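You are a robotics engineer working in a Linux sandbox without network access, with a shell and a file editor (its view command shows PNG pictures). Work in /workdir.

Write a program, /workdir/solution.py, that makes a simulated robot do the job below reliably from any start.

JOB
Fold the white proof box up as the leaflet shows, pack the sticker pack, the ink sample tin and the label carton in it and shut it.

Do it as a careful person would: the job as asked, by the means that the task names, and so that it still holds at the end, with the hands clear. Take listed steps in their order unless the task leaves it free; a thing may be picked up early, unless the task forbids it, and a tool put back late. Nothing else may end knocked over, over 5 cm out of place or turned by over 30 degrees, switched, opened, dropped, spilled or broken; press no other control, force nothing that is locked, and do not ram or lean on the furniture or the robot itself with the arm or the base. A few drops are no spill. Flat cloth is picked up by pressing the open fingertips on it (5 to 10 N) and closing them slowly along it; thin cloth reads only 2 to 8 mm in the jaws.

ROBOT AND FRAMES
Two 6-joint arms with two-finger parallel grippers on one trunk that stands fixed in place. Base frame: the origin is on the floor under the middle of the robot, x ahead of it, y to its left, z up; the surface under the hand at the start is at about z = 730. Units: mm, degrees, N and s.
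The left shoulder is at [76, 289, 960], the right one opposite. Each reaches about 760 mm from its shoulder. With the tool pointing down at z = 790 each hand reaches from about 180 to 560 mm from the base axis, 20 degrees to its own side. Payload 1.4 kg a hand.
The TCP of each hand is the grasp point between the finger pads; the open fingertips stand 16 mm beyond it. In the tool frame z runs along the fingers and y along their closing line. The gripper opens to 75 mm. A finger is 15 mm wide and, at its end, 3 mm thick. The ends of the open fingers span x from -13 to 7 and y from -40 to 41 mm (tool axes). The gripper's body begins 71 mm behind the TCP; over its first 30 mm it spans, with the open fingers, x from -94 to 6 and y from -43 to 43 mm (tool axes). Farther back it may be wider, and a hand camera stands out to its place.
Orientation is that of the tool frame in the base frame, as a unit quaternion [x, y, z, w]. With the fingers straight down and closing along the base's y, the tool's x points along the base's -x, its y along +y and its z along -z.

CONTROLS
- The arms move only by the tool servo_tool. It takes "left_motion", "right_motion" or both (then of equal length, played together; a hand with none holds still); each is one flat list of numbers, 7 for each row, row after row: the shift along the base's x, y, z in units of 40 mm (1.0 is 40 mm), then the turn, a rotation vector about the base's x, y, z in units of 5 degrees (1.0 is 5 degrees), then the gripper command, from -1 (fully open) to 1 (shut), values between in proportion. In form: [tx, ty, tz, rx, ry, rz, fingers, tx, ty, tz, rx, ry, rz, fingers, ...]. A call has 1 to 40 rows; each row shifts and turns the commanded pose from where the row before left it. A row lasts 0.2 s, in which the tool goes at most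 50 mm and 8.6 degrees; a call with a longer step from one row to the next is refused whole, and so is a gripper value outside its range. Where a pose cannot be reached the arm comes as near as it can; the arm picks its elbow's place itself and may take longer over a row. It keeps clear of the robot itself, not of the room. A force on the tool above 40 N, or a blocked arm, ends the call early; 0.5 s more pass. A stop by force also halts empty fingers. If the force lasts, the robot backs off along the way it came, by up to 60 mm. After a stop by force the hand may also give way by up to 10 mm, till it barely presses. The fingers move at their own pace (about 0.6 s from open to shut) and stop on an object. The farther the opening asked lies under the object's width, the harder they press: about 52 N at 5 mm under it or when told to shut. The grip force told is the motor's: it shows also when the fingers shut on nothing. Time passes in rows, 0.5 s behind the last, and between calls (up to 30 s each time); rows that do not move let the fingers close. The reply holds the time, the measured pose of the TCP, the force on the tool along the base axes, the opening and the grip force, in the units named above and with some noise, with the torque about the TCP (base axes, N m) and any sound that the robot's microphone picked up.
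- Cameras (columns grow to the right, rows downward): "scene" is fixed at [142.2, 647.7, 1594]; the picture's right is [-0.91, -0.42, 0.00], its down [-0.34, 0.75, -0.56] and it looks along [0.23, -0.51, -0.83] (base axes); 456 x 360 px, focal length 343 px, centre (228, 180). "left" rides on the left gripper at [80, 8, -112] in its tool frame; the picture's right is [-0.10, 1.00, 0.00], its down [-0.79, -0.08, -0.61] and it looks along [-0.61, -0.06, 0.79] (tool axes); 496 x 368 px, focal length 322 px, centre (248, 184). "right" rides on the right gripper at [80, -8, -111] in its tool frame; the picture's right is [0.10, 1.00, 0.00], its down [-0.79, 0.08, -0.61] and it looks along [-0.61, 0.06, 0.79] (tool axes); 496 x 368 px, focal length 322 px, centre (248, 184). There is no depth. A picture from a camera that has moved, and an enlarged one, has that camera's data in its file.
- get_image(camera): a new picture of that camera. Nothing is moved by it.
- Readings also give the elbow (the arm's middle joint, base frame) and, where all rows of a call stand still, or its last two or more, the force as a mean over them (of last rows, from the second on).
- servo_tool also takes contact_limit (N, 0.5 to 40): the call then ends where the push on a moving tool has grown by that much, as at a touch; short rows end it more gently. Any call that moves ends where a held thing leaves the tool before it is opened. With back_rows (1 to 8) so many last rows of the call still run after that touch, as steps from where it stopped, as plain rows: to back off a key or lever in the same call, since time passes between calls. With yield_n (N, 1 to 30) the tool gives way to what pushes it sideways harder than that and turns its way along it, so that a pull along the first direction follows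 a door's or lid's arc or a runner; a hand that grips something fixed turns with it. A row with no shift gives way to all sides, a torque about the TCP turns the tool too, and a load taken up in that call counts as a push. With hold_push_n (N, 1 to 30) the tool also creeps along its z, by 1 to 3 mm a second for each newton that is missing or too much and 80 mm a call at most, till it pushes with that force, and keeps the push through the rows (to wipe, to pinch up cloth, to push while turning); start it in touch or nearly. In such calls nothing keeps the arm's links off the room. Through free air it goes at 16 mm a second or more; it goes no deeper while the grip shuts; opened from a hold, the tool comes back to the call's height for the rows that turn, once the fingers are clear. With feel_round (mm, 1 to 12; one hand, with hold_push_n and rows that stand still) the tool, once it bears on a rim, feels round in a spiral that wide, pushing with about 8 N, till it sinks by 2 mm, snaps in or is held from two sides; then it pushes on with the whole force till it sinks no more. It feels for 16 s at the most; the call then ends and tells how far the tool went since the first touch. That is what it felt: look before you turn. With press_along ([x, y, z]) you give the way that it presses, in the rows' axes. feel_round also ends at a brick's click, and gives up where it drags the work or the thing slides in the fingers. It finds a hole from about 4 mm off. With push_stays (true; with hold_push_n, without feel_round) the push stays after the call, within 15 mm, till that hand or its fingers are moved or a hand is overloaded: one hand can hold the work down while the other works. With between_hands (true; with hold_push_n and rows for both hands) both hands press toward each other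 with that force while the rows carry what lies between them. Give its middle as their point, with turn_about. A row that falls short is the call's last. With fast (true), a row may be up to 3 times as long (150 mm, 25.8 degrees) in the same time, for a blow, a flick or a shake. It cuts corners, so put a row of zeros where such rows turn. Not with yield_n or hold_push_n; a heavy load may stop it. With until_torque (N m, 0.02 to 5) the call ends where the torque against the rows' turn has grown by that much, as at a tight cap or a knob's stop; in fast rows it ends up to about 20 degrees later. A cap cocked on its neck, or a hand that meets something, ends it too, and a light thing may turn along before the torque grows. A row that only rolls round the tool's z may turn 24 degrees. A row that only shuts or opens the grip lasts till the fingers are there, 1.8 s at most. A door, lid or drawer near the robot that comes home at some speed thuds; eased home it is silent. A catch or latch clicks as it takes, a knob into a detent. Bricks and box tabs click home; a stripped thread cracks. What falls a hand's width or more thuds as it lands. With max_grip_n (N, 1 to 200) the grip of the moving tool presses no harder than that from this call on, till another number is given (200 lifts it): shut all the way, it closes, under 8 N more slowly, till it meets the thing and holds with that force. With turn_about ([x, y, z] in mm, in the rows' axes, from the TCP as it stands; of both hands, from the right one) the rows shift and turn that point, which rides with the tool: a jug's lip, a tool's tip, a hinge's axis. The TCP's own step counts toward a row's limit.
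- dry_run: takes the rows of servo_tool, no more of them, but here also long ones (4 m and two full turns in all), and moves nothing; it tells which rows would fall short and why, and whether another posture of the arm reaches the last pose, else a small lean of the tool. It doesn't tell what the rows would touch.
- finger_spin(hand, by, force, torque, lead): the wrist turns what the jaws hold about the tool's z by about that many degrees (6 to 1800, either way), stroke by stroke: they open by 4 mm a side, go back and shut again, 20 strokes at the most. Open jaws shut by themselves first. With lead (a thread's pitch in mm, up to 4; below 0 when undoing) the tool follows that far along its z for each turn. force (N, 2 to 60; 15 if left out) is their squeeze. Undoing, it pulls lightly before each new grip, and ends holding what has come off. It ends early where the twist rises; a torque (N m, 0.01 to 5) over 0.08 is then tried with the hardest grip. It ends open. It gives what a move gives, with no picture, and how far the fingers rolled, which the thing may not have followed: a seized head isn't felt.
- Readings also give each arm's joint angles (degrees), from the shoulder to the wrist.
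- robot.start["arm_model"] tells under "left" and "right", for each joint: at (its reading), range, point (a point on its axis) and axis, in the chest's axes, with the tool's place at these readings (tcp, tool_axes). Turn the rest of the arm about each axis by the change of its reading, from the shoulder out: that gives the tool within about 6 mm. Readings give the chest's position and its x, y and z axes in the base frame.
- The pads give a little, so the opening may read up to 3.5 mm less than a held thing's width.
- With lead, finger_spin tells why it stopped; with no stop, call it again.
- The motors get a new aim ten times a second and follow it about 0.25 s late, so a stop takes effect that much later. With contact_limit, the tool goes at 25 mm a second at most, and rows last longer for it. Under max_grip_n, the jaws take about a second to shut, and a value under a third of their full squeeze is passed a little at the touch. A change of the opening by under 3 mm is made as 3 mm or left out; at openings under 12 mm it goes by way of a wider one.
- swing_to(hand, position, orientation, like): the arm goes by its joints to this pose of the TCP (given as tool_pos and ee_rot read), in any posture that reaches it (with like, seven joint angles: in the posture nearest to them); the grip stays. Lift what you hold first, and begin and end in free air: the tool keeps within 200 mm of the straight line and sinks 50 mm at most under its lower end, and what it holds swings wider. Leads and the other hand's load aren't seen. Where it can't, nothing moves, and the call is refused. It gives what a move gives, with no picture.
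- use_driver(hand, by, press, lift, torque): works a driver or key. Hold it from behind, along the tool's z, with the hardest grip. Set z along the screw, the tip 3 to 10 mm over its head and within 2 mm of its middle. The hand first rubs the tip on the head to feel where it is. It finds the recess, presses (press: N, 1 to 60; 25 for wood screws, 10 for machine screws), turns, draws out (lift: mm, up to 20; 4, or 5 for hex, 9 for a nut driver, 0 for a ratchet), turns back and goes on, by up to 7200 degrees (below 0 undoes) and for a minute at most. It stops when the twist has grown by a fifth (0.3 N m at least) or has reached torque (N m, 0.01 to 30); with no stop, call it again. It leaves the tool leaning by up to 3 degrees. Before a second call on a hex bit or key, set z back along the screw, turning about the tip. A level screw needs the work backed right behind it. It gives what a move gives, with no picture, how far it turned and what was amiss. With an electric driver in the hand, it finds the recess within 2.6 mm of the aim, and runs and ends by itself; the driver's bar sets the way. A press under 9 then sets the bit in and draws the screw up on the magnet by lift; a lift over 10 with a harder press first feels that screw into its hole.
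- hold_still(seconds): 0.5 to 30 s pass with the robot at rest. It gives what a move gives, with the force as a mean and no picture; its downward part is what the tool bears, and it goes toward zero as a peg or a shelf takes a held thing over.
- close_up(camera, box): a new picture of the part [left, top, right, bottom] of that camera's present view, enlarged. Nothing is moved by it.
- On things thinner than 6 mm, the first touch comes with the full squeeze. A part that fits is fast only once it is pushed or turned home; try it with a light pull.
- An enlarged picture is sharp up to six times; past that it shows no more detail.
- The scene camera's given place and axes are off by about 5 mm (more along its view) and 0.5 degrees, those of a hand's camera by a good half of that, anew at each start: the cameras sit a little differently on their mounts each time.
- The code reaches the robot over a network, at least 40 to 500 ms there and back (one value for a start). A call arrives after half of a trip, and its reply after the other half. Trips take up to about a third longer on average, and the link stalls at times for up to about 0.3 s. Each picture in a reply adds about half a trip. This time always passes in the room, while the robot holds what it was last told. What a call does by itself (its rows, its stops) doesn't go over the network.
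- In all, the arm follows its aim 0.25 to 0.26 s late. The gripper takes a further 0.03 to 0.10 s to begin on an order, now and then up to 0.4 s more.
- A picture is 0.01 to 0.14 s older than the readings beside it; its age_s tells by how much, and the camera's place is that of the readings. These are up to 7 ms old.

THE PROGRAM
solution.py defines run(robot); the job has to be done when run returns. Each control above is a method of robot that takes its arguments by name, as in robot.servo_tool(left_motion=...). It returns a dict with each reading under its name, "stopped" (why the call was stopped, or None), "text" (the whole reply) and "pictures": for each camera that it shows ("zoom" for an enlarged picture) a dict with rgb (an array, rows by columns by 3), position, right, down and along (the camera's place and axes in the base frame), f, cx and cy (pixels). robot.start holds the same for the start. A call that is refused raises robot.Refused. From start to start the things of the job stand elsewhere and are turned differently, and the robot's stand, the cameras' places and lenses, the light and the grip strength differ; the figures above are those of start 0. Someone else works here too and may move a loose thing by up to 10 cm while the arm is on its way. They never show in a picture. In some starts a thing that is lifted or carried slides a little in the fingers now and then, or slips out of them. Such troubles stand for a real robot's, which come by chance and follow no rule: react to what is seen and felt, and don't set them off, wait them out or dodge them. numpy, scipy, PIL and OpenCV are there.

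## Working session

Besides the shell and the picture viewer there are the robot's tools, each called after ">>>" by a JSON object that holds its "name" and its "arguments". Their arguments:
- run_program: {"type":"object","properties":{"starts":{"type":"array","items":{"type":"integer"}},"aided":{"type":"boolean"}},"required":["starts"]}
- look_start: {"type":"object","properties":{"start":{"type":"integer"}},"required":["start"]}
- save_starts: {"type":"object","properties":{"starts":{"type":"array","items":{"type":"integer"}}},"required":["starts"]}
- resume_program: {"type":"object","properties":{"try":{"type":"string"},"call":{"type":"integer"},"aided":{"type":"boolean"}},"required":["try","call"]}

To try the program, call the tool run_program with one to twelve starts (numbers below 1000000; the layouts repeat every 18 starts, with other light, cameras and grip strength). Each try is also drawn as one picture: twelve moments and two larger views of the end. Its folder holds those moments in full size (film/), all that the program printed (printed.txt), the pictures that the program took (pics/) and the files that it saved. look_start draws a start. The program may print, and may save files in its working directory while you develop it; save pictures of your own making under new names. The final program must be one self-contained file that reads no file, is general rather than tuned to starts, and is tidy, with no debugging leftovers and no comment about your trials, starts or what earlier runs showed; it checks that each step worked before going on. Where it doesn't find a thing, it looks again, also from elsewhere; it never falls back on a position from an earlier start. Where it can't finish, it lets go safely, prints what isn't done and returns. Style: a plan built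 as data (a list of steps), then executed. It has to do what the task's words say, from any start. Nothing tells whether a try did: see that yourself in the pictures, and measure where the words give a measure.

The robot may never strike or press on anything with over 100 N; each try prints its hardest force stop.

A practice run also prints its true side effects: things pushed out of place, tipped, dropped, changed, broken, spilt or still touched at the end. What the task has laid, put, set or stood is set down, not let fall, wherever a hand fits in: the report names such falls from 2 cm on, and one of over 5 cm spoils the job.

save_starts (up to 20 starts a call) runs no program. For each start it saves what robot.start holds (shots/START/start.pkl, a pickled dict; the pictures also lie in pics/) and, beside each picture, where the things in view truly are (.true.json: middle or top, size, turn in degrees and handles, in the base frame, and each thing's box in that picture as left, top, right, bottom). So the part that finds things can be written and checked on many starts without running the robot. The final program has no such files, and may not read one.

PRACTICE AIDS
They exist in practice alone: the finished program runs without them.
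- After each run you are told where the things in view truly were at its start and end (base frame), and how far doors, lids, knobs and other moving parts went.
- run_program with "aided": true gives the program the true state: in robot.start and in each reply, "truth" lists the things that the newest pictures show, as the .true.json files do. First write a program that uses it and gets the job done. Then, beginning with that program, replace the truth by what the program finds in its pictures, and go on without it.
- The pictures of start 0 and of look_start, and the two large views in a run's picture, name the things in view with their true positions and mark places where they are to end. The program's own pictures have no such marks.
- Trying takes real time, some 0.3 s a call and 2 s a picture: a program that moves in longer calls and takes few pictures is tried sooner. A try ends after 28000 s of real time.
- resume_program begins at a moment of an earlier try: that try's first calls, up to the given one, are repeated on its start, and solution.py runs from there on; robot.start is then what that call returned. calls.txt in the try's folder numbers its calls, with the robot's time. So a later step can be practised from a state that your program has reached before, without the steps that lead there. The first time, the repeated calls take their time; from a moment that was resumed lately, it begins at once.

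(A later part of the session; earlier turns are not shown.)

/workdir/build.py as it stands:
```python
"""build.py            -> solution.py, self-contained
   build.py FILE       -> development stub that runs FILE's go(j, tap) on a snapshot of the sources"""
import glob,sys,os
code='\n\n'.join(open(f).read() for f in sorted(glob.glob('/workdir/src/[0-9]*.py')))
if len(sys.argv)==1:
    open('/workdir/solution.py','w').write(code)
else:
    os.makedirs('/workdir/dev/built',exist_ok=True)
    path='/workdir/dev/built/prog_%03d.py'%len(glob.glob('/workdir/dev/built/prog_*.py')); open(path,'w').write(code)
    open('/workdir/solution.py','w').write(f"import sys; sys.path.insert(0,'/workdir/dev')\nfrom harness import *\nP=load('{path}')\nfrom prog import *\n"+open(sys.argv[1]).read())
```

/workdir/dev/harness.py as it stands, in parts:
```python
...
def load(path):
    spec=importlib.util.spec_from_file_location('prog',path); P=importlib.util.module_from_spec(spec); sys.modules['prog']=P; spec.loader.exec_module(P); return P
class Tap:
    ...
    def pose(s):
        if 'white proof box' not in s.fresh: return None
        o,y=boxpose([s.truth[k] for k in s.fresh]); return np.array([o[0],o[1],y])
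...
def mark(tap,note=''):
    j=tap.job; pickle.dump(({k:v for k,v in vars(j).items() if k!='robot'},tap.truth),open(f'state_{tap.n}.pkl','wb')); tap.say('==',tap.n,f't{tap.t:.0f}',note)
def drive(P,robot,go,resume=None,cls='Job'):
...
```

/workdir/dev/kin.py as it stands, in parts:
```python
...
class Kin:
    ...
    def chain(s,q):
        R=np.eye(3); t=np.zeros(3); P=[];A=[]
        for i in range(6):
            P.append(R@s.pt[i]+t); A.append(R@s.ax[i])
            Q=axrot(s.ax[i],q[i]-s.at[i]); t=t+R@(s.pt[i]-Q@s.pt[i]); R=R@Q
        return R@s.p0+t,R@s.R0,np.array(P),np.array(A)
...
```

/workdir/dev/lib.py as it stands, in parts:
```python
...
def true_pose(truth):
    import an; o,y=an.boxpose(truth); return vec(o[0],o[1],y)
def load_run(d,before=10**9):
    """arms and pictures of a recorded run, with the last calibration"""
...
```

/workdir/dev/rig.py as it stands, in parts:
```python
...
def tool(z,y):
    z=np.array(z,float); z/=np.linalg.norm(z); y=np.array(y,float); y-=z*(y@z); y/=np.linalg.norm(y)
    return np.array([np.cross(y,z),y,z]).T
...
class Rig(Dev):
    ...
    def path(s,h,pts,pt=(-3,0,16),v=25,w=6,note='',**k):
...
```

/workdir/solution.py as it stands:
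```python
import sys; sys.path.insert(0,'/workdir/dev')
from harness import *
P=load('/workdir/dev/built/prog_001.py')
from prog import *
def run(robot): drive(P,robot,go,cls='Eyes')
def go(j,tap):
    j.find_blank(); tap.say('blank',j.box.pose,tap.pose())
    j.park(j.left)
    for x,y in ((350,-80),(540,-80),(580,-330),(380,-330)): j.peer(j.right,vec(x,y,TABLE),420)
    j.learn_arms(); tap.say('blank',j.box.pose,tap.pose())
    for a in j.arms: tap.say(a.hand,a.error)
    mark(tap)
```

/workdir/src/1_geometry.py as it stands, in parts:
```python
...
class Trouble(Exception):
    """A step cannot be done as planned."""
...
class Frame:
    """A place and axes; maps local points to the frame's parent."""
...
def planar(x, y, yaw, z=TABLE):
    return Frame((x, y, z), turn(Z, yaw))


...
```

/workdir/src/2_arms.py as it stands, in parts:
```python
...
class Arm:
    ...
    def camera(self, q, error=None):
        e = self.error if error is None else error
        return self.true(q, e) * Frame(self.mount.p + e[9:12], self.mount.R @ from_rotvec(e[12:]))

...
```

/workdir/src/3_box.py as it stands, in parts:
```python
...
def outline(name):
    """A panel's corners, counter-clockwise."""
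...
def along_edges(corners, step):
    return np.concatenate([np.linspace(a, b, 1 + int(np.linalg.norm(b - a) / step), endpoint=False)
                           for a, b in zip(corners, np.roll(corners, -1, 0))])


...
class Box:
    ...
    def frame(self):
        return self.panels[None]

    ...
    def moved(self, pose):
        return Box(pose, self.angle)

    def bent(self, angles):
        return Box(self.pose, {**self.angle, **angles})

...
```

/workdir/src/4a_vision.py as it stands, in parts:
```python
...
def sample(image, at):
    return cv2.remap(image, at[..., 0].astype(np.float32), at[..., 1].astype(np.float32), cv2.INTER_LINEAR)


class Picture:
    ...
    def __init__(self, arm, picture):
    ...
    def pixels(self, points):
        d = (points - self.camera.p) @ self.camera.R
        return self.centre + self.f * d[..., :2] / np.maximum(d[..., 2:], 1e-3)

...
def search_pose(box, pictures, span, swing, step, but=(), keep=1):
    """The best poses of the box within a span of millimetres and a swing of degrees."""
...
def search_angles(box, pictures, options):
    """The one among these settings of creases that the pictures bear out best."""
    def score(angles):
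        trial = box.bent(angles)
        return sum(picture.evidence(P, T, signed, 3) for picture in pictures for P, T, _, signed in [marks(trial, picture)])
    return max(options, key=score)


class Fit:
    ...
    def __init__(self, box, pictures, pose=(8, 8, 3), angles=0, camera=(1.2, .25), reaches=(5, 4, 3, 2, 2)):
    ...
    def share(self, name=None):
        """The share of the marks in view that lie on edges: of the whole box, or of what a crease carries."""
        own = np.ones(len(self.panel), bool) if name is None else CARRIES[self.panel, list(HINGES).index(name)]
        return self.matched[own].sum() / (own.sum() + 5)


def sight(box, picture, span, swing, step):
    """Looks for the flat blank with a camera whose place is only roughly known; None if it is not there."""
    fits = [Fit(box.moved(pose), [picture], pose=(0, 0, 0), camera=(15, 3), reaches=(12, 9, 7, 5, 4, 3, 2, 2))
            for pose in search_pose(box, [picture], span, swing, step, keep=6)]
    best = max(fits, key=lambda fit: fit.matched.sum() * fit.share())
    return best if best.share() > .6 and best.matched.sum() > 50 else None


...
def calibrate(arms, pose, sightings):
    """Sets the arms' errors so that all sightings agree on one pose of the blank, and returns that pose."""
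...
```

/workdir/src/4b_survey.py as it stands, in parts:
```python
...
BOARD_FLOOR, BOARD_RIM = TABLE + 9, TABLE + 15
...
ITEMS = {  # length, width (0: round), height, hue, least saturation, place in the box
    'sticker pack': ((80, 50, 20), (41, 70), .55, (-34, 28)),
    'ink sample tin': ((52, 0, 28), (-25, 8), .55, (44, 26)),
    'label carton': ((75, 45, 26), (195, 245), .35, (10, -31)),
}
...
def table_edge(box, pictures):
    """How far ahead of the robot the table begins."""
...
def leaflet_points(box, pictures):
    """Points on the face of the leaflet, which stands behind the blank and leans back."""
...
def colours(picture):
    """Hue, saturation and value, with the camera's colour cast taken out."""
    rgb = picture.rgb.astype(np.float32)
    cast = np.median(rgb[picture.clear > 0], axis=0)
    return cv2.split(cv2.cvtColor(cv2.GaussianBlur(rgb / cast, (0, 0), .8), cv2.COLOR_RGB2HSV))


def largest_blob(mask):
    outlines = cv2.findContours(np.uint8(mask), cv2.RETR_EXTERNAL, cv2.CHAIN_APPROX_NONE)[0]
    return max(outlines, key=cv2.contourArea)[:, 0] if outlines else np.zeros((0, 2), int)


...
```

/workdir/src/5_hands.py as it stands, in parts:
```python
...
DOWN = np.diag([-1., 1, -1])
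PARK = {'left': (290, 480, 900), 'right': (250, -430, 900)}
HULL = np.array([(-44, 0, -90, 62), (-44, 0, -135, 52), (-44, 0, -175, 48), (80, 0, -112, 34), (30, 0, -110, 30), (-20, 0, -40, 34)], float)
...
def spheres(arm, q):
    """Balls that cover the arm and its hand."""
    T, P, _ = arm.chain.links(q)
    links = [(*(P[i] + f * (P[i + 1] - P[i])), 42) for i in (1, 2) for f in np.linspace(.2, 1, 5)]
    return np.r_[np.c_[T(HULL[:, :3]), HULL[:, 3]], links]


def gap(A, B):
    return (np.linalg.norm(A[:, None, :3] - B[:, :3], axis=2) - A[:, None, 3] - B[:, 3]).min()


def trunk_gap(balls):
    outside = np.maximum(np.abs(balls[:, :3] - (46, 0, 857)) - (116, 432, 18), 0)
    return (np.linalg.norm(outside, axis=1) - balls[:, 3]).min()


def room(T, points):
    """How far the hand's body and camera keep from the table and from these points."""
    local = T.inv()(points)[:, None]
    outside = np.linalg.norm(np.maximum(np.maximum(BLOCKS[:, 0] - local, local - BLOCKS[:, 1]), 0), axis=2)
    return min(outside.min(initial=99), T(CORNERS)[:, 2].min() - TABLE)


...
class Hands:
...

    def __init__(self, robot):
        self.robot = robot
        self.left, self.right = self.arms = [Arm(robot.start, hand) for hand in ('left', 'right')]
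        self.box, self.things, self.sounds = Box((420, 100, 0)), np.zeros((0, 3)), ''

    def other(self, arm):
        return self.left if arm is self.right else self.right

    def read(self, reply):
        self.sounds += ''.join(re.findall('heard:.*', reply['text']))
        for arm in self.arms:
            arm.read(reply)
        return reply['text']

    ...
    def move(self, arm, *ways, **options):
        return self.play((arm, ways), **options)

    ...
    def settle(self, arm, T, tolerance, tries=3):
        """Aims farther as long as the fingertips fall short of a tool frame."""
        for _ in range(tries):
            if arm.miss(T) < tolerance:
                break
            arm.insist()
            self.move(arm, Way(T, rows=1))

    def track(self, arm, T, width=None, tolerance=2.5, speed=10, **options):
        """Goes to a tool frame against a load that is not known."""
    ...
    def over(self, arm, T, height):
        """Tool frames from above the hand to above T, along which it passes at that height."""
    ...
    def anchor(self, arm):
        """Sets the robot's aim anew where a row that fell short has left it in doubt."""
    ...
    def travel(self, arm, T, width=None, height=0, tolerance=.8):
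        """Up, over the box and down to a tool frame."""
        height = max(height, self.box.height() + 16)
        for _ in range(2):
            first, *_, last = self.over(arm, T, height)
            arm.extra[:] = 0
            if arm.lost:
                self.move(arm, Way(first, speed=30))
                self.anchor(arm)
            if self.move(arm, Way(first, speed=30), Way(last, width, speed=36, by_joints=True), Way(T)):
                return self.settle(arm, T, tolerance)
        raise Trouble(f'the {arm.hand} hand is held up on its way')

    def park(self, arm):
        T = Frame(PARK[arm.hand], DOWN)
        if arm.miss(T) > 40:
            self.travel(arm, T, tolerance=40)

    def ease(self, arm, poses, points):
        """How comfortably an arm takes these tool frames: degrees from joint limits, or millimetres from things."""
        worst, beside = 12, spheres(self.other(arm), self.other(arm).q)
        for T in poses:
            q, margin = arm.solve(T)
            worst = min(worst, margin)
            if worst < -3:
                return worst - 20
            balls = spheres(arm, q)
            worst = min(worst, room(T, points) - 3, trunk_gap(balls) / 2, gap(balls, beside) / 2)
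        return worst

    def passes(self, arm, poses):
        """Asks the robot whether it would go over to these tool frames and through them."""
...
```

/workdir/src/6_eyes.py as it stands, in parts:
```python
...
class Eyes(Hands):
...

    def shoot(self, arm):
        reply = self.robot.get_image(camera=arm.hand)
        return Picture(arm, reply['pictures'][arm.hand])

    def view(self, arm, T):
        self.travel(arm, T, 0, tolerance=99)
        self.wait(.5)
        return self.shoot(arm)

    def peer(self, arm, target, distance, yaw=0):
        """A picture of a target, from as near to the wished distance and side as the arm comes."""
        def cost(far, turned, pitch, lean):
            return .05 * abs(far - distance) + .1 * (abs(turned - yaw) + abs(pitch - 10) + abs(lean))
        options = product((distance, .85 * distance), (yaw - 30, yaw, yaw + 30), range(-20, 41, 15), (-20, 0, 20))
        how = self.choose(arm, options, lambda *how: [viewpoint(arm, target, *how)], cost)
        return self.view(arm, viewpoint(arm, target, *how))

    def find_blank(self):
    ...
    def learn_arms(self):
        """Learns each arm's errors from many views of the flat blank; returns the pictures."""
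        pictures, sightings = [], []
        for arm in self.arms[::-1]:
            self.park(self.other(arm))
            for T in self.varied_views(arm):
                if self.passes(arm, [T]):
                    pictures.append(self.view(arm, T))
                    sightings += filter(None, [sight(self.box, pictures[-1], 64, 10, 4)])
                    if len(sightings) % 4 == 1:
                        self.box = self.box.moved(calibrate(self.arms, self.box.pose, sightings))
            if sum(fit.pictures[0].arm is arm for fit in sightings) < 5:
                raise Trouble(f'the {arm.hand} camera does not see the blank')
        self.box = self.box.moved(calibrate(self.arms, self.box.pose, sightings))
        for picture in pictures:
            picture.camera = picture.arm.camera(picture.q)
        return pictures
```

```bash
cd /workdir; python3 - <<'EOF'
import re
p='src/5_hands.py'; s=open(p).read()
s=s.replace("PARK = {'left': (290, 480, 900), 'right': (250, -430, 900)}","PARK = {'left': (290, 480, 900), 'right': (300, -330, 930)}\nHOME = {'left': (360, 250, 950), 'right': (360, -250, 950)}")
s=s.replace('''    links = [(*(P[i] + f * (P[i + 1] - P[i])), 42) for i in (1, 2) for f in np.linspace(.2, 1, 5)]
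    return np.r_[np.c_[T(HULL[:, :3]), HULL[:, 3]], links]
''','''    links = [(*(P[i] + f * (P[i + 1] - P[i])), 42) for i in (2, 1) for f in np.linspace(1, .2, 5)]
    return np.r_[np.c_[T(HULL[:, :3]), HULL[:, 3]], links, [(*P[1], 46)]]
''')
s=s.replace('''"""Balls that cover the arm and its hand."""''','''"""Balls that cover the hand and its arm, down to the shoulder."""''')
s=s.replace('''            self.move(arm, Way(T, rows=1))

    def track''','''            self.move(arm, Way(T, speed=10))

    def track''')
s=s.replace('''        for _ in range(2):
            first, *_, last = self.over(arm, T, height)
            arm.extra[:] = 0
            if arm.lost:
                self.move(arm, Way(first, speed=30))
                self.anchor(arm)
            if self.move(arm, Way(first, speed=30), Way(last, width, speed=36, by_joints=True), Way(T)):
                return self.settle(arm, T, tolerance)
''','''        for detour in ([], [], [Way(Frame(HOME[arm.hand], DOWN), speed=36, by_joints=True)]):
            first, *_, last = self.over(arm, T, height)
            arm.extra[:] = 0
            if arm.lost:
                self.move(arm, Way(first, speed=30))
                self.anchor(arm)
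            if self.move(arm, Way(first, speed=30), *detour, Way(last, width, speed=36, by_joints=True), Way(T)):
                return self.settle(arm, T, tolerance)
''')
s=s.replace('''            worst = min(worst, room(T, points) - 3, trunk_gap(balls) / 2, gap(balls, beside) / 2)
''','''            free = min(trunk_gap(balls[:-2]), gap(balls, beside), gap(balls[:len(HULL)], balls[-5:]), self.wall - (balls[:, 1] + balls[:, 3]).max())
            worst = min(worst, room(T, points) - 3, free / 2)
''')
s=s.replace("self.box, self.things, self.sounds = Box((420, 100, 0)), np.zeros((0, 3)), ''","self.box, self.things, self.wall, self.sounds = Box((420, 100, 0)), np.zeros((0, 3)), 630, ''")
open(p,'w').write(s)
EOF
python3 - <<'EOF'
import sys; sys.path.insert(0,'/workdir/dev')
from lib import *
st=pickle.load(open('/workdir/shots/0/start.pkl','rb'))
a=Arm(st,'left'); print(a.chain.points, a.chain.range, a.chain.tool.p, a.chain.wrist)
for d in ('074_start0','074_start6'):
    arms,rec,st=load_run(d)
    for x in rec:
        a=arms[x['cam']]; q=x['q'][x['cam']]; b=spheres(a,q); print(x['n'],x['cam'][0],q,'%.0f %.0f'%(gap(b[:6],b[-5:]),trunk_gap(b[:-2])))  if x['cam']=='left' else None
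EOF
grep -h "dry" runs/074_start*/log.txt | cut -c1-170 | head
```

```text
[[  60.   300.   919.1]
 [  80.   299.9  960. ]
 [  80.   300.  1224. ]
 [ 325.   299.9 1284. ]
 [ 399.   300.  1323.5]
 [ 434.3  299.9 1284. ]] [[-148.  173.]
 [ -88.  118.]
 [   2.  175.]
 [ -88.   88.]
 [   2.  178.]
 [-118.  118.]] [ 565.3  299.9 1240. ] [ -44.    -0.  -166.3]
70 l [ 19.9  -7.2 125.4  49.2  82.5 -49.3] 110 129
74 l [ 55.   18.5 120.9  51.2 123.1 -70.3] 159 46
78 l [ 26.4  41.7  87.1  80.1  92.6 -35.2] 111 122
82 l [ 49.1  16.5  91.8  78.9  96.7 102.4] 167 123
86 l [  7.2   7.3 132.2  34.3  76.6  66.9] 148 105
90 l [-34.8  20.8 107.8  78.3  60.2  72.1] 136 118
95 l [-30.8 -51.4 158.2  56.8  60.1  87.6] -13 40
70 l [ 1.7 36.4 92.3 67.  60.5 -1.2] 100 128
74 l [  1.3  30.7 118.3  35.   49.   64. ] 170 134
78 l [ -8.8   4.9 102.2  79.9  74.9  78.2] 144 148
82 l [ -3.2 -14.  140.4  44.7  67.9  -1.4] -10 67
    dry left hand would fall short: row 7, 8, 9 (row 7: the arm would meet the robot's body; short by 12.0 mm and 6.0 degrees; no clear posture reaches the last pose from
    dry left hand would fall short: row 3, 4, 5, 6, 7, 8 (row 3: the arm would meet the robot's body; short by 14.0 mm and 5.0 degrees; no clear posture reaches the last 
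    dry left hand would fall short: row 2, 3, 4, 5, 6, 7, 8, 9 (row 2: the arm would meet the robot's body; short by 11.0 mm and 7.0 degrees; no clear posture reaches the
    dry left hand would fall short: row 4, 5, 6, 7, 8, 9 (row 4: the arm would meet the robot's body; short by 20.0 mm and 33.0 degrees; another posture of the arm reache
    dry left hand would fall short: row 3, 4, 5, 6, 7, 8, 9 (row 3: the arm would meet the robot's body; short by 17.0 mm and 21.0 degrees; another posture of the arm rea
```

```bash
cd /workdir; python3 - <<'EOF'
p='src/4b_survey.py'; s=open(p).read()
s=s.replace("'ink sample tin': ((52, 0, 28), (-25, 8), .55, (44, 26))","'ink sample tin': ((52, 0, 28), (-25, 12), .3, (44, 26))")
old=s[s.index("def largest_blob"):]
new='''def blobs(mask):
    """The outlines of a mask's patches, the largest first."""
    outlines = cv2.findContours(np.uint8(mask), cv2.RETR_EXTERNAL, cv2.CHAIN_APPROX_NONE)[0]
    return [outline[:, 0] for outline in sorted(outlines, key=cv2.contourArea, reverse=True)]


def tidy(mask, *steps):
    """Closes gaps (size above zero) and removes specks (below zero), in that order of steps."""
    mask = np.uint8(mask)
    for size in steps:
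        mask = cv2.morphologyEx(mask, cv2.MORPH_CLOSE if size > 0 else cv2.MORPH_OPEN, np.ones((abs(size),) * 2))
    return mask


def board_points(pictures, edge):
    """Points round the board on which the things lie."""
    grid = np.dstack(np.meshgrid(np.arange(edge - 20, 900, 3), np.arange(-600, 700, 3), BOARD_FLOOR))
    votes = 0
    for picture in pictures:
        _, saturation, value = colours(picture)
        votes = votes + sample(np.float32(np.where(saturation > .28, 1, -1) * (value > .4)), np.clip(picture.pixels(grid), -9, 999))
    for blob in blobs(tidy(votes > 0, 5, -7))[:1]:
        corners = cv2.boxPoints(cv2.minAreaRect(np.float32(grid[blob[:, 1], blob[:, 0], :2])))
        if 25000 < cv2.contourArea(corners) < 70000:
            return np.insert(along_edges(corners.astype(float), 15), 2, BOARD_RIM, axis=1)


def item_corners(name, place):
    """The corners of an item that stands at x, y, z, turned by an angle."""
    length, width, height = ITEMS[name][0]
    ring = [(a * length / 2, b * width / 2) for a, b in ((1, 1), (-1, 1), (-1, -1), (1, -1))] if width else [
        (length / 2 * cos(a), length / 2 * sin(a)) for a in range(0, 360, 15)]
    x, y, z, yaw = place
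    return planar(x, y, yaw, z)([(*corner, z) for z in (height, 0) for corner in ring])


def find_item(name, picture, floors):
    """Where an item stands, from its coloured outline, and by how many millimetres that outline misses; None if it is not in view."""
    (length, _, height), (low, high), least, _ = ITEMS[name]
    hue, saturation, value = colours(picture)
    ways, found = np.array([(cos(a), sin(a)) for a in range(0, 360, 15)]).T, []
    for rim in blobs(tidy(((hue - low) % 360 < high - low) & (saturation > least) & (value > .2), -3, 7))[:3]:
        extent = (rim @ ways).max(0) + .8
        ray = picture.camera.R @ np.r_[((rim.min(0) + rim.max(0)) / 2 - picture.centre) / picture.f, 1]
        for floor, yaw in product(floors, (0, 45, 90, 135)) if len(rim) > 50 else ():
            depth = (floor + height / 2 - picture.camera.p[2]) / min(ray[2], -.1)

            def misfit(x):
                return ((picture.pixels(item_corners(name, (*x[:2], floor, x[2]))) @ ways).max(0) - extent) * depth / picture.f
            fit = least_squares(misfit, np.r_[(picture.camera.p + depth * ray)[:2], yaw], loss='soft_l1')
            found.append((np.insert(fit.x, 2, floor), np.abs(fit.fun).mean()))
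    return min(found, key=lambda f: f[1], default=None)
'''
s=s.replace(old,new)
open(p,'w').write(s)
EOF
cat > /tmp/t.py <<'EOF'
import sys; sys.path.insert(0,'/workdir/dev')
from lib import *
for s in (0,1,2,3,4,5,7,8):
    arms,rec,st=load_run(f'074_start{s}')
    pics=[x['p'] for x in rec]; box=Box(rec[-1]['pose'])
    th={}
    for x in [st]+rec:
        th.update({t['name']:t for t in x['truth']})
    off=box.pose[:2]-true_pose(list(th.values()))[:2]
    e=table_edge(box,pics); b=board_points(pics,e); t=th['proofs board']
    print(s,'edge',e,'board',None if b is None else ((b.max(0)+b.min(0))[:2]/2-off-t['centre'][:2],np.array(cv2.minAreaRect(np.float32(b[:,:2]))[1])))
    for name in ITEMS:
        t=th[name]; out=[]
        for p in pics:
            f=find_item(name,p,[BOARD_FLOOR])
            if f and f[1]<3: out.append('%.0f,%.0f,%.0f/%.1f'%(*(f[0][:2]-off-t['centre'][:2]),(f[0][3]-t['yaw']+90)%180-90,f[1]))
        print('   ',name[:7],*out)
EOF
time python3 /tmp/t.py
```

```text
0 edge 206.5 board (array([-4.2, -0.8]), array([139.9, 282.7]))
    sticker -3,-3,-0/0.8 -12,-9,2/1.2 -1,5,-2/0.8
    ink sam -1,6,-46/1.4 -3,-2,41/0.7 -13,-7,-46/1.2 -12,-6,-9/1.8 2,1,-8/1.3
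    label c 1,7,-0/1.2 -1,-1,-2/1.2 -10,-3,2/1.9 5,-1,-11/1.3
1 edge 188.5 board (array([-3.3,  4.6]), array([146.8, 276.4]))
    sticker -4,6,2/1.5 -3,0,1/1.1 -5,-4,0/0.9 -8,12,1/2.4
    ink sam -2,7,-84/1.2 -2,-4,-77/1.2
    label c -0,7,4/2.0 -0,-3,0/1.9
2 edge 139.0 board (array([0.4, 0.5]), array([277.2, 149.4]))
    sticker -1,7,0/0.8 -1,-1,-0/0.5 -7,-5,-1/1.2 -5,-3,-1/2.2 -1,4,2/1.7 -3,0,-5/1.8 -0,3,-3/1.5 4,-2,-0/1.6 -0,8,-0/2.2
    ink sam -0,6,-56/0.9 2,-2,33/2.9 -3,-4,-78/0.8 -2,-4,6/1.1 2,-3,57/2.3 -1,8,27/2.4
    label c 2,6,1/1.6 -1,-4,-1/1.8
3 edge 358.0 board (array([1.1, 3. ]), array([287.4, 150. ]))
    sticker 4,9,1/1.7 1,-1,0/0.7 3,6,-5/1.4 -1,-5,-26/2.4 4,2,-3/1.3 3,13,-7/2.2
    ink sam 3,8,-50/2.1 4,1,41/1.4 -1,-2,33/0.8 1,5,48/2.2 -0,1,83/2.5 0,11,36/2.5
    label c 5,8,2/1.9 5,1,2/1.7 -1,-2,-1/2.3 3,4,2/1.9 2,0,-1/2.1 -0,-2,-5/1.5 8,2,1/1.5 1,7,-6/2.4 -1,9,-4/2.5
4 edge 296.5 board (array([10.6,  1.6]), array([141.1, 303.2]))
    sticker 3,9,10/2.8 4,3,6/2.4 -2,6,-11/2.8 0,8,-0/1.9 5,6,23/2.1 -1,9,16/2.3
    ink sam 0,8,-34/1.8 0,2,-16/1.3 -1,3,-64/1.2 -1,7,59/1.7 4,6,-48/2.7 -2,10,-74/3.0 -1,11,-68/2.3 6,1,-69/1.8
    label c 5,6,-1/1.9 4,0,1/1.4 1,2,-1/1.3 4,2,-2/1.6 3,5,1/1.8 2,6,1/2.0 2,1,5/1.9 2,-0,6/1.6 7,3,0/1.6 2,4,11/2.0 2,6,6/2.0 7,-1,2/1.3
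5 edge 206.5 board (array([-3.9, -7.8]), array([279.4, 166.5]))
    sticker -3,4,1/1.5 -2,-3,2/1.1 -9,-5,0/1.4 -5,6,2/2.3 -6,4,4/1.6 1,-5,2/1.6 -4,-11,-1/1.7 0,-8,-1/1.9 -1,-6,-0/0.9
    ink sam -2,5,-52/1.3 -1,-2,-6/0.8 -6,-4,78/0.8 -7,-4,78/2.6 -2,2,-9/1.7 1,-5,81/1.6 -3,-7,-6/1.5 -4,-13,-35/1.4 -3,-4,69/2.8 -2,-6,-86/1.5
    label c -1,7,2/1.9 -3,-3,0/1.9 -3,-6,-1/1.9 -1,-8,0/1.6
7 edge 188.5 board (array([0.3, 3.2]), array([285.5, 138. ]))
    sticker 3,6,1/0.8 1,1,2/2.9 4,3,-1/1.3 2,0,-1/0.5 5,5,-1/1.2 2,13,-24/2.9
    ink sam 3,7,-12/1.5 2,-0,13/0.8 3,2,44/1.5 4,6,66/2.6
    label c 4,1,0/1.5
8 edge 148.0 board (array([5.9, 6.5]), array([271.1, 142. ]))
    sticker 8,2,-1/2.2 6,-0,1/1.4
    ink sam 8,8,-90/0.4 7,1,-87/0.6
    label c 9,8,0/1.5 8,-0,-0/1.2
real	0m32.751s
user	0m30.986s
sys	0m1.548s
```

```bash
cd /workdir; python3 - <<'EOF'
p='src/6_eyes.py'; s=open(p).read()
s=s.replace('''                if self.passes(arm, [T]):
                    pictures.append(self.view(arm, T))
                    sightings += filter(None, [sight(self.box, pictures[-1], 64, 10, 4)])
                    if len(sightings) % 4 == 1:
                        self.box = self.box.moved(calibrate(self.arms, self.box.pose, sightings))
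''','''                if self.passes(arm, [T]):
                    pictures.append(self.view(arm, T))
                    sightings += filter(None, [sight(self.box, pictures[-1], 64, 10, 4)])
                    if len(sightings) % 4 == 1:
                        self.box = self.box.moved(calibrate(self.arms, self.box.pose, sightings))
''')
s=s.replace('''        for picture in pictures:
            picture.camera = picture.arm.camera(picture.q)
        return pictures
''','''        return pictures

    def survey(self):
        """Finds the blank, learns the arms' errors, and maps the table."""
        self.find_blank()
        self.park(self.left)
        pictures = [self.peer(self.right, vec(*spot, TABLE), 420) for spot in ((350, -80), (540, -80), (580, -330), (380, -330))]
        pictures += self.learn_arms()
        for picture in pictures:
            picture.camera = picture.arm.camera(picture.q)
        for spots in ([], [(280, 200), (560, 300)], [(280, -200), (600, -150)]):
            for x, y in spots:
                arm = self.left if y > 0 else self.right
                self.park(self.other(arm))
                pictures.append(self.peer(arm, vec(x, y, TABLE), 420))
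            self.edge, self.leaflet = table_edge(self.box, pictures), leaflet_points(self.box, pictures)
            self.board = self.edge and board_points(pictures, self.edge)
            if self.leaflet is not None and self.board is not None:
                break
        else:
            raise Trouble('the table, the leaflet or the board is not to be seen')
        for name in ITEMS:
            found = sorted(filter(None, (find_item(name, picture, [BOARD_FLOOR]) for picture in pictures[:4])), key=lambda f: f[1])
            self.items[name] = found[0][0] if found else np.r_[self.board.mean(0)[:2], BOARD_FLOOR, 0]
        self.wall = max(self.wall, self.box.frame()([(-90, 340, 0), (90, 340, 0)])[:, 1].max())
        self.list_things()

    def list_things(self):
        self.things = np.concatenate([self.leaflet, self.board, *(item_corners(*item) for item in self.items.items())])

    def locate(self, pictures, loose, *search):
        """The model of the box that these pictures bear out best, near what is known."""
        box = self.box.moved(search_pose(self.box, pictures, *search, but=loose)[0])
        for name in loose:
            box = box.bent(search_angles(box, pictures, [{name: a} for a in range(-6, 126, 3)]))
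        return Fit(box, pictures, angles=[8 if name in loose else 2.5 for name in HINGES])

    def look(self, arm, *loose, at=(0, 0, 0)):
        """Finds anew where the box is and how these creases are folded."""
        pictures = []
        for distance, yaw in ((330, 0), (380, 60), (420, -60)):
            pictures.append(self.peer(arm, self.box.frame()(at), distance, yaw))
            for search in ((21, 7.2, 3), (120, 40, 6)):
                fit = self.locate(pictures, loose, *search)
                if fit.share() > .6 and all(fit.share(name) > .4 for name in loose):
                    self.box = fit.box
                    return fit
        raise Trouble('the box is not to be made out')
''')
s=s.replace('''    def shoot(self, arm):''','''    def __init__(self, robot):
        super().__init__(robot)
        self.edge, self.leaflet, self.board, self.items = None, None, None, {}

    def shoot(self, arm):''')
open(p,'w').write(s)
EOF
cat > dev/x_survey.py <<'EOF'
def run(robot): drive(P,robot,go,cls='Eyes')
def go(j,tap):
    j.survey(); tap.say('blank',j.box.pose,tap.pose(),'edge',j.edge,'foot',j.leaflet[0],j.leaflet[len(j.leaflet)//10-1],'board',j.board.min(0),j.board.max(0),'pics',len(tap.rec))
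    j.look(j.left)
    mark(tap)
EOF
python3 build.py dev/x_survey.py
```

```text
(no output)
```

>>> {"name": "run_program", "arguments": {"starts": [9,10,11,12,13,14,15,16,17,6], "aided": true}}

```text
start 9: the simulator could not run this start; take another

start 10: the program ran to its end; ended at 168 s after 119 calls; force stops 0; side effects: none; picture: runs/075_start10/film.png
truly, at the start (base frame, mm): white proof box middle [382.0, 142.0, 731.0], turned 3.0 degrees; sticker pack middle [514.0, -198.0, 749.0], turned 161.0 degrees; white proof box inside top [382.0, 144.0, 733.0], turned 3.0 degrees; ink sample tin middle [476.0, -277.0, 753.0], turned 158.0 degrees; label carton middle [450.0, -364.0, 752.0], turned 154.0 degrees; white proof box left front ear middle [272.0, 23.0, 731.0], turned to -0.0 degrees (shut 90.0, open 0.0); white proof box left side middle [265.0, 135.0, 731.0], turned to -0.0 degrees (shut 90.0, open 0.0); white proof box front wall middle [389.0, 31.0, 731.0], turned to -0.0 degrees (shut 90.0, open 0.0); white proof box wall top middle [390.0, 3.0, 731.0], turned to -0.0 degrees (shut 90.0, open 0.0); white proof box inner wall middle [392.0, -25.0, 731.0], turned to -0.0 degrees (shut 90.0, open 0.0); white proof box left back ear middle [259.0, 246.0, 731.0], turned to 0.0 degrees (shut 90.0, open 0.0); white proof box right front ear middle [505.0, 37.0, 731.0], turned to -0.0 degrees (shut 90.0, open 0.0); white proof box back wall middle [375.0, 254.0, 731.0], turned to -0.0 degrees (shut 90.0, open 0.0); white proof box right side middle [498.0, 150.0, 731.0], turned to 0.0 degrees (shut 90.0, open 0.0); white proof box right back ear middle [491.0, 261.0, 731.0], turned to 0.0 degrees (shut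 90.0, open 0.0); white proof box left lid wing middle [262.0, 357.0, 731.0], turned to 0.0 degrees (shut 90.0, open 0.0)
truly, at the end (base frame, mm): white proof box middle [382.0, 142.0, 731.0], turned 3.0 degrees; sticker pack middle [514.0, -198.0, 749.0], turned 161.0 degrees; white proof box inside top [382.0, 144.0, 733.0], turned 3.0 degrees; ink sample tin middle [476.0, -277.0, 753.0], turned 158.0 degrees; label carton middle [450.0, -364.0, 752.0], turned 154.0 degrees; white proof box left side middle [265.0, 135.0, 731.0], turned to -0.0 degrees (shut 90.0, open 0.0); white proof box left back ear middle [259.0, 246.0, 731.0], turned to 0.0 degrees (shut 90.0, open 0.0); white proof box left front ear middle [272.0, 23.0, 731.0], turned to -0.0 degrees (shut 90.0, open 0.0); white proof box back wall middle [375.0, 254.0, 731.0], turned to -0.0 degrees (shut 90.0, open 0.0); white proof box front wall middle [389.0, 31.0, 731.0], turned to -0.0 degrees (shut 90.0, open 0.0); white proof box wall top middle [390.0, 3.0, 731.0], turned to -0.0 degrees (shut 90.0, open 0.0); white proof box inner wall middle [392.0, -25.0, 731.0], turned to -0.0 degrees (shut 90.0, open 0.0); white proof box right side middle [498.0, 150.0, 731.0], turned to 0.0 degrees (shut 90.0, open 0.0); white proof box left lid wing middle [262.0, 357.0, 731.0], turned to 0.0 degrees (shut 90.0, open 0.0); proofs board middle [479.0, -284.0, 737.0], turned 158.0 degrees; white proof box lid middle [368.0, 360.0, 731.0], turned to 0.0 degrees (shut 90.0, open 0.0)
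truly, parts that move: white proof box left front ear turns from 90 (shut) to 0 (open) degrees: -0 at the start, -0 to -0 on the way, -0 at the end; white proof box left side turns from 90 (shut) to 0 (open) degrees: -0 at the start, -0 to -0 on the way, -0 at the end; white proof box front wall turns from 90 (shut) to 0 (open) degrees: -0 at the start, -0 to -0 on the way, -0 at the end; white proof box wall top turns from 90 (shut) to 0 (open) degrees: -0 at the start, -0 to -0 on the way, -0 at the end; white proof box inner wall turns from 90 (shut) to 0 (open) degrees: -0 at the start, -0 to -0 on the way, -0 at the end; white proof box left back ear turns from 90 (shut) to 0 (open) degrees: 0 at the start, 0 to 0 on the way, 0 at the end; white proof box right front ear turns from 90 (shut) to 0 (open) degrees: -0 at the start, -0 to -0 on the way, -0 at the end; white proof box back wall turns from 90 (shut) to 0 (open) degrees: -0 at the start, -0 to -0 on the way, -0 at the end

start 11: the simulator could not run this start; take another

start 12: the program ran to its end; ended at 206 s after 118 calls; force stops 0; side effects: none; picture: runs/075_start12/film.png
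truly, at the start (base frame, mm): white proof box middle [481.0, 125.0, 731.0], turned 36.0 degrees; sticker pack middle [351.0, -285.0, 749.0], turned -76.0 degrees; white proof box inside top [480.0, 126.0, 733.0], turned 36.0 degrees; ink sample tin middle [438.0, -273.0, 753.0], turned -79.0 degrees; label carton middle [525.0, -247.0, 752.0], turned -83.0 degrees; proofs board middle [442.0, -267.0, 737.0], turned -79.0 degrees; white proof box left back ear middle [322.0, 147.0, 731.0], turned to 0.0 degrees (shut 90.0, open 0.0); white proof box left side middle [387.0, 56.0, 731.0], turned to 0.0 degrees (shut 90.0, open 0.0); white proof box left lid wing middle [265.0, 242.0, 731.0], turned to 0.0 degrees (shut 90.0, open 0.0); white proof box left front ear middle [453.0, -35.0, 731.0], turned to -0.0 degrees (shut 90.0, open 0.0); white proof box back wall middle [416.0, 215.0, 731.0], turned to -0.0 degrees (shut 90.0, open 0.0); white proof box lid middle [354.0, 302.0, 731.0], turned to 0.0 degrees (shut 90.0, open 0.0); white proof box front wall middle [547.0, 34.0, 731.0], turned to -0.0 degrees (shut 90.0, open 0.0); white proof box inner wall middle [580.0, -11.0, 731.0], turned to -0.0 degrees (shut 90.0, open 0.0); white proof box wall top middle [564.0, 11.0, 731.0], turned to -0.0 degrees (shut 90.0, open 0.0); white proof box lid flap middle [294.0, 384.0, 731.0], turned to 0.0 degrees (shut 90.0, open 0.0)
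truly, at the end (base frame, mm): white proof box middle [481.0, 125.0, 731.0], turned 36.0 degrees; sticker pack middle [351.0, -285.0, 749.0], turned -76.0 degrees; white proof box inside top [480.0, 126.0, 733.0], turned 36.0 degrees; ink sample tin middle [438.0, -273.0, 753.0], turned -79.0 degrees; label carton middle [525.0, -247.0, 752.0], turned -83.0 degrees; white proof box left side middle [387.0, 56.0, 731.0], turned to 0.0 degrees (shut 90.0, open 0.0); white proof box left back ear middle [322.0, 147.0, 731.0], turned to 0.0 degrees (shut 90.0, open 0.0); white proof box back wall middle [416.0, 215.0, 731.0], turned to -0.0 degrees (shut 90.0, open 0.0); white proof box left lid wing middle [265.0, 242.0, 731.0], turned to 0.0 degrees (shut 90.0, open 0.0); white proof box left front ear middle [453.0, -35.0, 731.0], turned to -0.0 degrees (shut 90.0, open 0.0); white proof box lid middle [354.0, 302.0, 731.0], turned to 0.0 degrees (shut 90.0, open 0.0); white proof box front wall middle [547.0, 34.0, 731.0], turned to -0.0 degrees (shut 90.0, open 0.0); proofs board middle [442.0, -267.0, 737.0], turned -79.0 degrees; white proof box right side middle [576.0, 193.0, 731.0], turned to 0.0 degrees (shut 90.0, open 0.0); white proof box right back ear middle [511.0, 283.0, 731.0], turned to 0.0 degrees (shut 90.0, open 0.0); white proof box wall top middle [564.0, 11.0, 731.0], turned to -0.0 degrees (shut 90.0, open 0.0)
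truly, parts that move: white proof box left back ear turns from 90 (shut) to 0 (open) degrees: 0 at the start, 0 to 0 on the way, 0 at the end; white proof box left side turns from 90 (shut) to 0 (open) degrees: 0 at the start, 0 to 0 on the way, 0 at the end; white proof box left lid wing turns from 90 (shut) to 0 (open) degrees: 0 at the start, 0 to 0 on the way, 0 at the end; white proof box left front ear turns from 90 (shut) to 0 (open) degrees: -0 at the start, -0 to -0 on the way, -0 at the end; white proof box back wall turns from 90 (shut) to 0 (open) degrees: -0 at the start, -0 to -0 on the way, -0 at the end; white proof box lid turns from 90 (shut) to 0 (open) degrees: 0 at the start, 0 to 0 on the way, 0 at the end; white proof box front wall turns from 90 (shut) to 0 (open) degrees: -0 at the start, -0 to -0 on the way, -0 at the end; white proof box inner wall turns from 90 (shut) to 0 (open) degrees: -0 at the start, -0 to -0 on the way, -0 at the end

start 13: the simulator could not run this start; take another

start 14: the program ran to its end; ended at 158 s after 118 calls; force stops 0; side effects: none; picture: runs/075_start14/film.png
truly, at the start (base frame, mm): white proof box middle [484.0, 165.0, 731.0], turned -13.0 degrees; sticker pack middle [419.0, -212.0, 749.0], turned -62.0 degrees; white proof box inside top [484.0, 166.0, 733.0], turned -13.0 degrees; ink sample tin middle [502.0, -180.0, 753.0], turned -65.0 degrees; label carton middle [580.0, -134.0, 752.0], turned -69.0 degrees; white proof box left front ear middle [345.0, 81.0, 731.0], turned to -0.0 degrees (shut 90.0, open 0.0); proofs board middle [504.0, -173.0, 737.0], turned -65.0 degrees; white proof box left side middle [370.0, 191.0, 731.0], turned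 to 0.0 degrees (shut 90.0, open 0.0); white proof box front wall middle [459.0, 56.0, 731.0], turned to -0.0 degrees (shut 90.0, open 0.0); white proof box wall top middle [453.0, 28.0, 731.0], turned to -0.0 degrees (shut 90.0, open 0.0); white proof box inner wall middle [446.0, 1.0, 731.0], turned to -0.0 degrees (shut 90.0, open 0.0); white proof box left back ear middle [396.0, 299.0, 731.0], turned to 0.0 degrees (shut 90.0, open 0.0); white proof box back wall middle [509.0, 274.0, 731.0], turned to -0.0 degrees (shut 90.0, open 0.0); white proof box right front ear middle [572.0, 29.0, 731.0], turned to -0.0 degrees (shut 90.0, open 0.0); white proof box right side middle [598.0, 139.0, 731.0], turned to 0.0 degrees (shut 90.0, open 0.0); white proof box left lid wing middle [430.0, 405.0, 731.0], turned to 0.0 degrees (shut 90.0, open 0.0)
truly, at the end (base frame, mm): white proof box middle [484.0, 165.0, 731.0], turned -13.0 degrees; sticker pack middle [419.0, -212.0, 749.0], turned -62.0 degrees; white proof box inside top [484.0, 166.0, 733.0], turned -13.0 degrees; ink sample tin middle [502.0, -180.0, 753.0], turned -65.0 degrees; label carton middle [580.0, -134.0, 752.0], turned -69.0 degrees; white proof box left side middle [370.0, 191.0, 731.0], turned to 0.0 degrees (shut 90.0, open 0.0); white proof box left front ear middle [345.0, 81.0, 731.0], turned to -0.0 degrees (shut 90.0, open 0.0); white proof box left back ear middle [396.0, 299.0, 731.0], turned to 0.0 degrees (shut 90.0, open 0.0); white proof box front wall middle [459.0, 56.0, 731.0], turned to -0.0 degrees (shut 90.0, open 0.0); white proof box back wall middle [509.0, 274.0, 731.0], turned to -0.0 degrees (shut 90.0, open 0.0); white proof box wall top middle [453.0, 28.0, 731.0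], turned to -0.0 degrees (shut 90.0, open 0.0); white proof box inner wall middle [446.0, 1.0, 731.0], turned to -0.0 degrees (shut 90.0, open 0.0); white proof box right side middle [598.0, 139.0, 731.0], turned to 0.0 degrees (shut 90.0, open 0.0); white proof box right front ear middle [572.0, 29.0, 731.0], turned to -0.0 degrees (shut 90.0, open 0.0); white proof box left lid wing middle [430.0, 405.0, 731.0], turned to 0.0 degrees (shut 90.0, open 0.0); white proof box right back ear middle [623.0, 247.0, 731.0], turned to 0.0 degrees (shut 90.0, open 0.0)
truly, parts that move: white proof box left front ear turns from 90 (shut) to 0 (open) degrees: -0 at the start, -0 to -0 on the way, -0 at the end; white proof box left side turns from 90 (shut) to 0 (open) degrees: 0 at the start, 0 to 0 on the way, 0 at the end; white proof box front wall turns from 90 (shut) to 0 (open) degrees: -0 at the start, -0 to -0 on the way, -0 at the end; white proof box wall top turns from 90 (shut) to 0 (open) degrees: -0 at the start, -0 to -0 on the way, -0 at the end; white proof box inner wall turns from 90 (shut) to 0 (open) degrees: -0 at the start, -0 to -0 on the way, -0 at the end; white proof box left back ear turns from 90 (shut) to 0 (open) degrees: 0 at the start, 0 to 0 on the way, 0 at the end; white proof box back wall turns from 90 (shut) to 0 (open) degrees: -0 at the start, -0 to -0 on the way, -0 at the end; white proof box right front ear turns from 90 (shut) to 0 (open) degrees: -0 at the start, -0 to -0 on the way, -0 at the end

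start 15: the simulator could not run this start; take another

start 16: the simulator could not run this start; take another

start 17: the simulator could not run this start; take another

start 6: the program ran to its end; ended at 134 s after 109 calls; force stops 0; side effects: none; picture: runs/075_start6/film.png
truly, at the start (base frame, mm): white proof box middle [366.0, 137.0, 731.0], turned 0.0 degrees; sticker pack middle [417.0, -124.0, 749.0], turned -167.0 degrees; white proof box inside top [366.0, 138.0, 733.0], turned 0.0 degrees; ink sample tin middle [428.0, -211.0, 753.0], turned -170.0 degrees; label carton middle [453.0, -298.0, 752.0], turned -174.0 degrees; white proof box left front ear middle [250.0, 24.0, 731.0], turned to -0.0 degrees (shut 90.0, open 0.0); white proof box left side middle [250.0, 137.0, 731.0], turned to 0.0 degrees (shut 90.0, open 0.0); white proof box front wall middle [366.0, 25.0, 731.0], turned to -0.0 degrees (shut 90.0, open 0.0); white proof box wall top middle [366.0, -3.0, 731.0], turned to -0.0 degrees (shut 90.0, open 0.0); white proof box inner wall middle [366.0, -31.0, 731.0], turned to -0.0 degrees (shut 90.0, open 0.0); white proof box left back ear middle [250.0, 248.0, 731.0], turned to 0.0 degrees (shut 90.0, open 0.0); white proof box back wall middle [367.0, 249.0, 731.0], turned to -0.0 degrees (shut 90.0, open 0.0); white proof box right front ear middle [483.0, 24.0, 731.0], turned to -0.0 degrees (shut 90.0, open 0.0); white proof box right side middle [483.0, 137.0, 731.0], turned to 0.0 degrees (shut 90.0, open 0.0); white proof box right back ear middle [483.0, 248.0, 731.0], turned to 0.0 degrees (shut 90.0, open 0.0); white proof box left lid wing middle [260.0, 358.0, 731.0],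 turned to 0.0 degrees (shut 90.0, open 0.0)
truly, at the end (base frame, mm): white proof box middle [366.0, 137.0, 731.0], turned 0.0 degrees; sticker pack middle [417.0, -124.0, 749.0], turned -167.0 degrees; white proof box inside top [366.0, 138.0, 733.0], turned 0.0 degrees; ink sample tin middle [428.0, -211.0, 753.0], turned -170.0 degrees; label carton middle [453.0, -298.0, 752.0], turned -174.0 degrees; white proof box left side middle [250.0, 137.0, 731.0], turned to 0.0 degrees (shut 90.0, open 0.0); white proof box back wall middle [367.0, 249.0, 731.0], turned to -0.0 degrees (shut 90.0, open 0.0); white proof box front wall middle [366.0, 25.0, 731.0], turned to -0.0 degrees (shut 90.0, open 0.0); white proof box left back ear middle [250.0, 248.0, 731.0], turned to 0.0 degrees (shut 90.0, open 0.0); white proof box left front ear middle [250.0, 24.0, 731.0], turned to -0.0 degrees (shut 90.0, open 0.0); white proof box wall top middle [366.0, -3.0, 731.0], turned to -0.0 degrees (shut 90.0, open 0.0); white proof box right side middle [483.0, 137.0, 731.0], turned to 0.0 degrees (shut 90.0, open 0.0); white proof box inner wall middle [366.0, -31.0, 731.0], turned to -0.0 degrees (shut 90.0, open 0.0); white proof box right back ear middle [483.0, 248.0, 731.0], turned to 0.0 degrees (shut 90.0, open 0.0); proofs board middle [434.0, -215.0, 737.0], turned -170.0 degrees; white proof box right front ear middle [483.0, 24.0, 731.0], turned to -0.0 degrees (shut 90.0, open 0.0)
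truly, parts that move: white proof box left front ear turns from 90 (shut) to 0 (open) degrees: -0 at the start, -0 to -0 on the way, -0 at the end; white proof box left side turns from 90 (shut) to 0 (open) degrees: 0 at the start, 0 to 0 on the way, 0 at the end; white proof box front wall turns from 90 (shut) to 0 (open) degrees: -0 at the start, -0 to -0 on the way, -0 at the end; white proof box wall top turns from 90 (shut) to 0 (open) degrees: -0 at the start, -0 to -0 on the way, -0 at the end; white proof box inner wall turns from 90 (shut) to 0 (open) degrees: -0 at the start, -0 to -0 on the way, -0 at the end; white proof box left back ear turns from 90 (shut) to 0 (open) degrees: 0 at the start, 0 to 0 on the way, 0 at the end; white proof box back wall turns from 90 (shut) to 0 (open) degrees: -0 at the start, -0 to -0 on the way, -0 at the end; white proof box right front ear turns from 90 (shut) to 0 (open) degrees: -0 at the start, -0 to -0 on the way, -0 at the end
```

```bash
cd /workdir; ls -d runs/075*; ls runs/075_start9 runs/075_start13 2>&1 | head; for d in runs/075_start*; do echo == $d; grep -v "^    " $d/log.txt 2>/dev/null| cut -c1-260; done; nproc; free -g | head -2; df -h /workdir | tail -1
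```

```text
runs/075_start10
runs/075_start11
runs/075_start12
runs/075_start13
runs/075_start14
runs/075_start15
runs/075_start16
runs/075_start17
runs/075_start6
runs/075_start9
runs/075_start13:
log.txt
pics
printed.txt
solution.py
start.pkl

runs/075_start9:
log.txt
pics
== runs/075_start10
blank [395.4 141.8   3.2] [381.7 142.5   3.6] edge 265.0 foot [ 724.4 -132.6  730. ] [613.7 303.5 730. ] board [ 347.2 -504.8  745. ] [ 610.4 -121.3  745. ] pics 28
  go p28-28 t168 [395.2 141.3   3. ] e[13.5 -1.2 -0.6] s0.97
== 119 t168 
end 119 t168
== runs/075_start11
== runs/075_start12
blank [476.4 126.   35.7] [481.4 124.8  35.8] edge 247.0 foot [ 732.2 -125.   730. ] [638.7 315.2 730. ] board [ 287.5 -358.5  745. ] [ 591.3 -163.2  745. ] pics 28
  go p28-28 t205 [476.6 126.9  36. ] e[-4.9  2.1  0.2] s0.96
== 118 t205 
end 118 t205
== runs/075_start13
== runs/075_start14
blank [491.6 163.2 -13.1] [484.1 164.9 -13. ] edge 308.5 foot [ 731.2 -178.8  730. ] [690.  269.3 730. ] board [ 356.1 -296.3  745. ] [671.6 -47.2 745. ] pics 28
  go p28-28 t158 [491.6 163.7 -13. ] e[ 7.5 -1.2 -0. ] s0.97
== 118 t158 
end 118 t158
== runs/075_start15
== runs/075_start16
== runs/075_start17
== runs/075_start6
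blank [368.3 136.4  -0.3] [366.4 137.   -0.1] edge 152.5 foot [642.9 -24.2 730. ] [509.5 405.6 730. ] board [ 338.3 -372.1  745. ] [525.7 -62.5 745. ] pics 25
  go p25-25 t134 [366.7 137.4  -0.5] e[ 0.3  0.4 -0.4] s0.97
== 109 t134 
end 109 t134
== runs/075_start9
2
               total        used        free      shared  buff/cache   available
Mem:               3           0           3           0           0           3
/dev/vda        252G  3.1G   79G   4% /
```

```bash
dmesg 2>/dev/null | grep -i -E "oom|killed" | tail -8; cd /workdir; tail -2 runs/075_start13/log.txt | cut -c1-200; tail -1 runs/075_start9/log.txt | cut -c1-200; cat runs/075_start13/printed.txt | tail; ls runs/075_start13/pics | wc -l; ls runs/075_start9/pics | wc -l
```

```text
    84 travel<view l [-108.6   40.2  162.6] miss [-1.8  1.1 -1.3] w 0.0 F [-1.  1. -1.]
    88 travel<view l [-48.8 -47.9 147.7] miss [-0.5 -0.2  0.5] w 0.0 F [-3.  1. -1.]
    96 travel<view l [ -76.  -162.9  137.9] miss [ 0.8 -0.1 -5. ] w 0.0 F [-2.  1. -0.]
50
54
```

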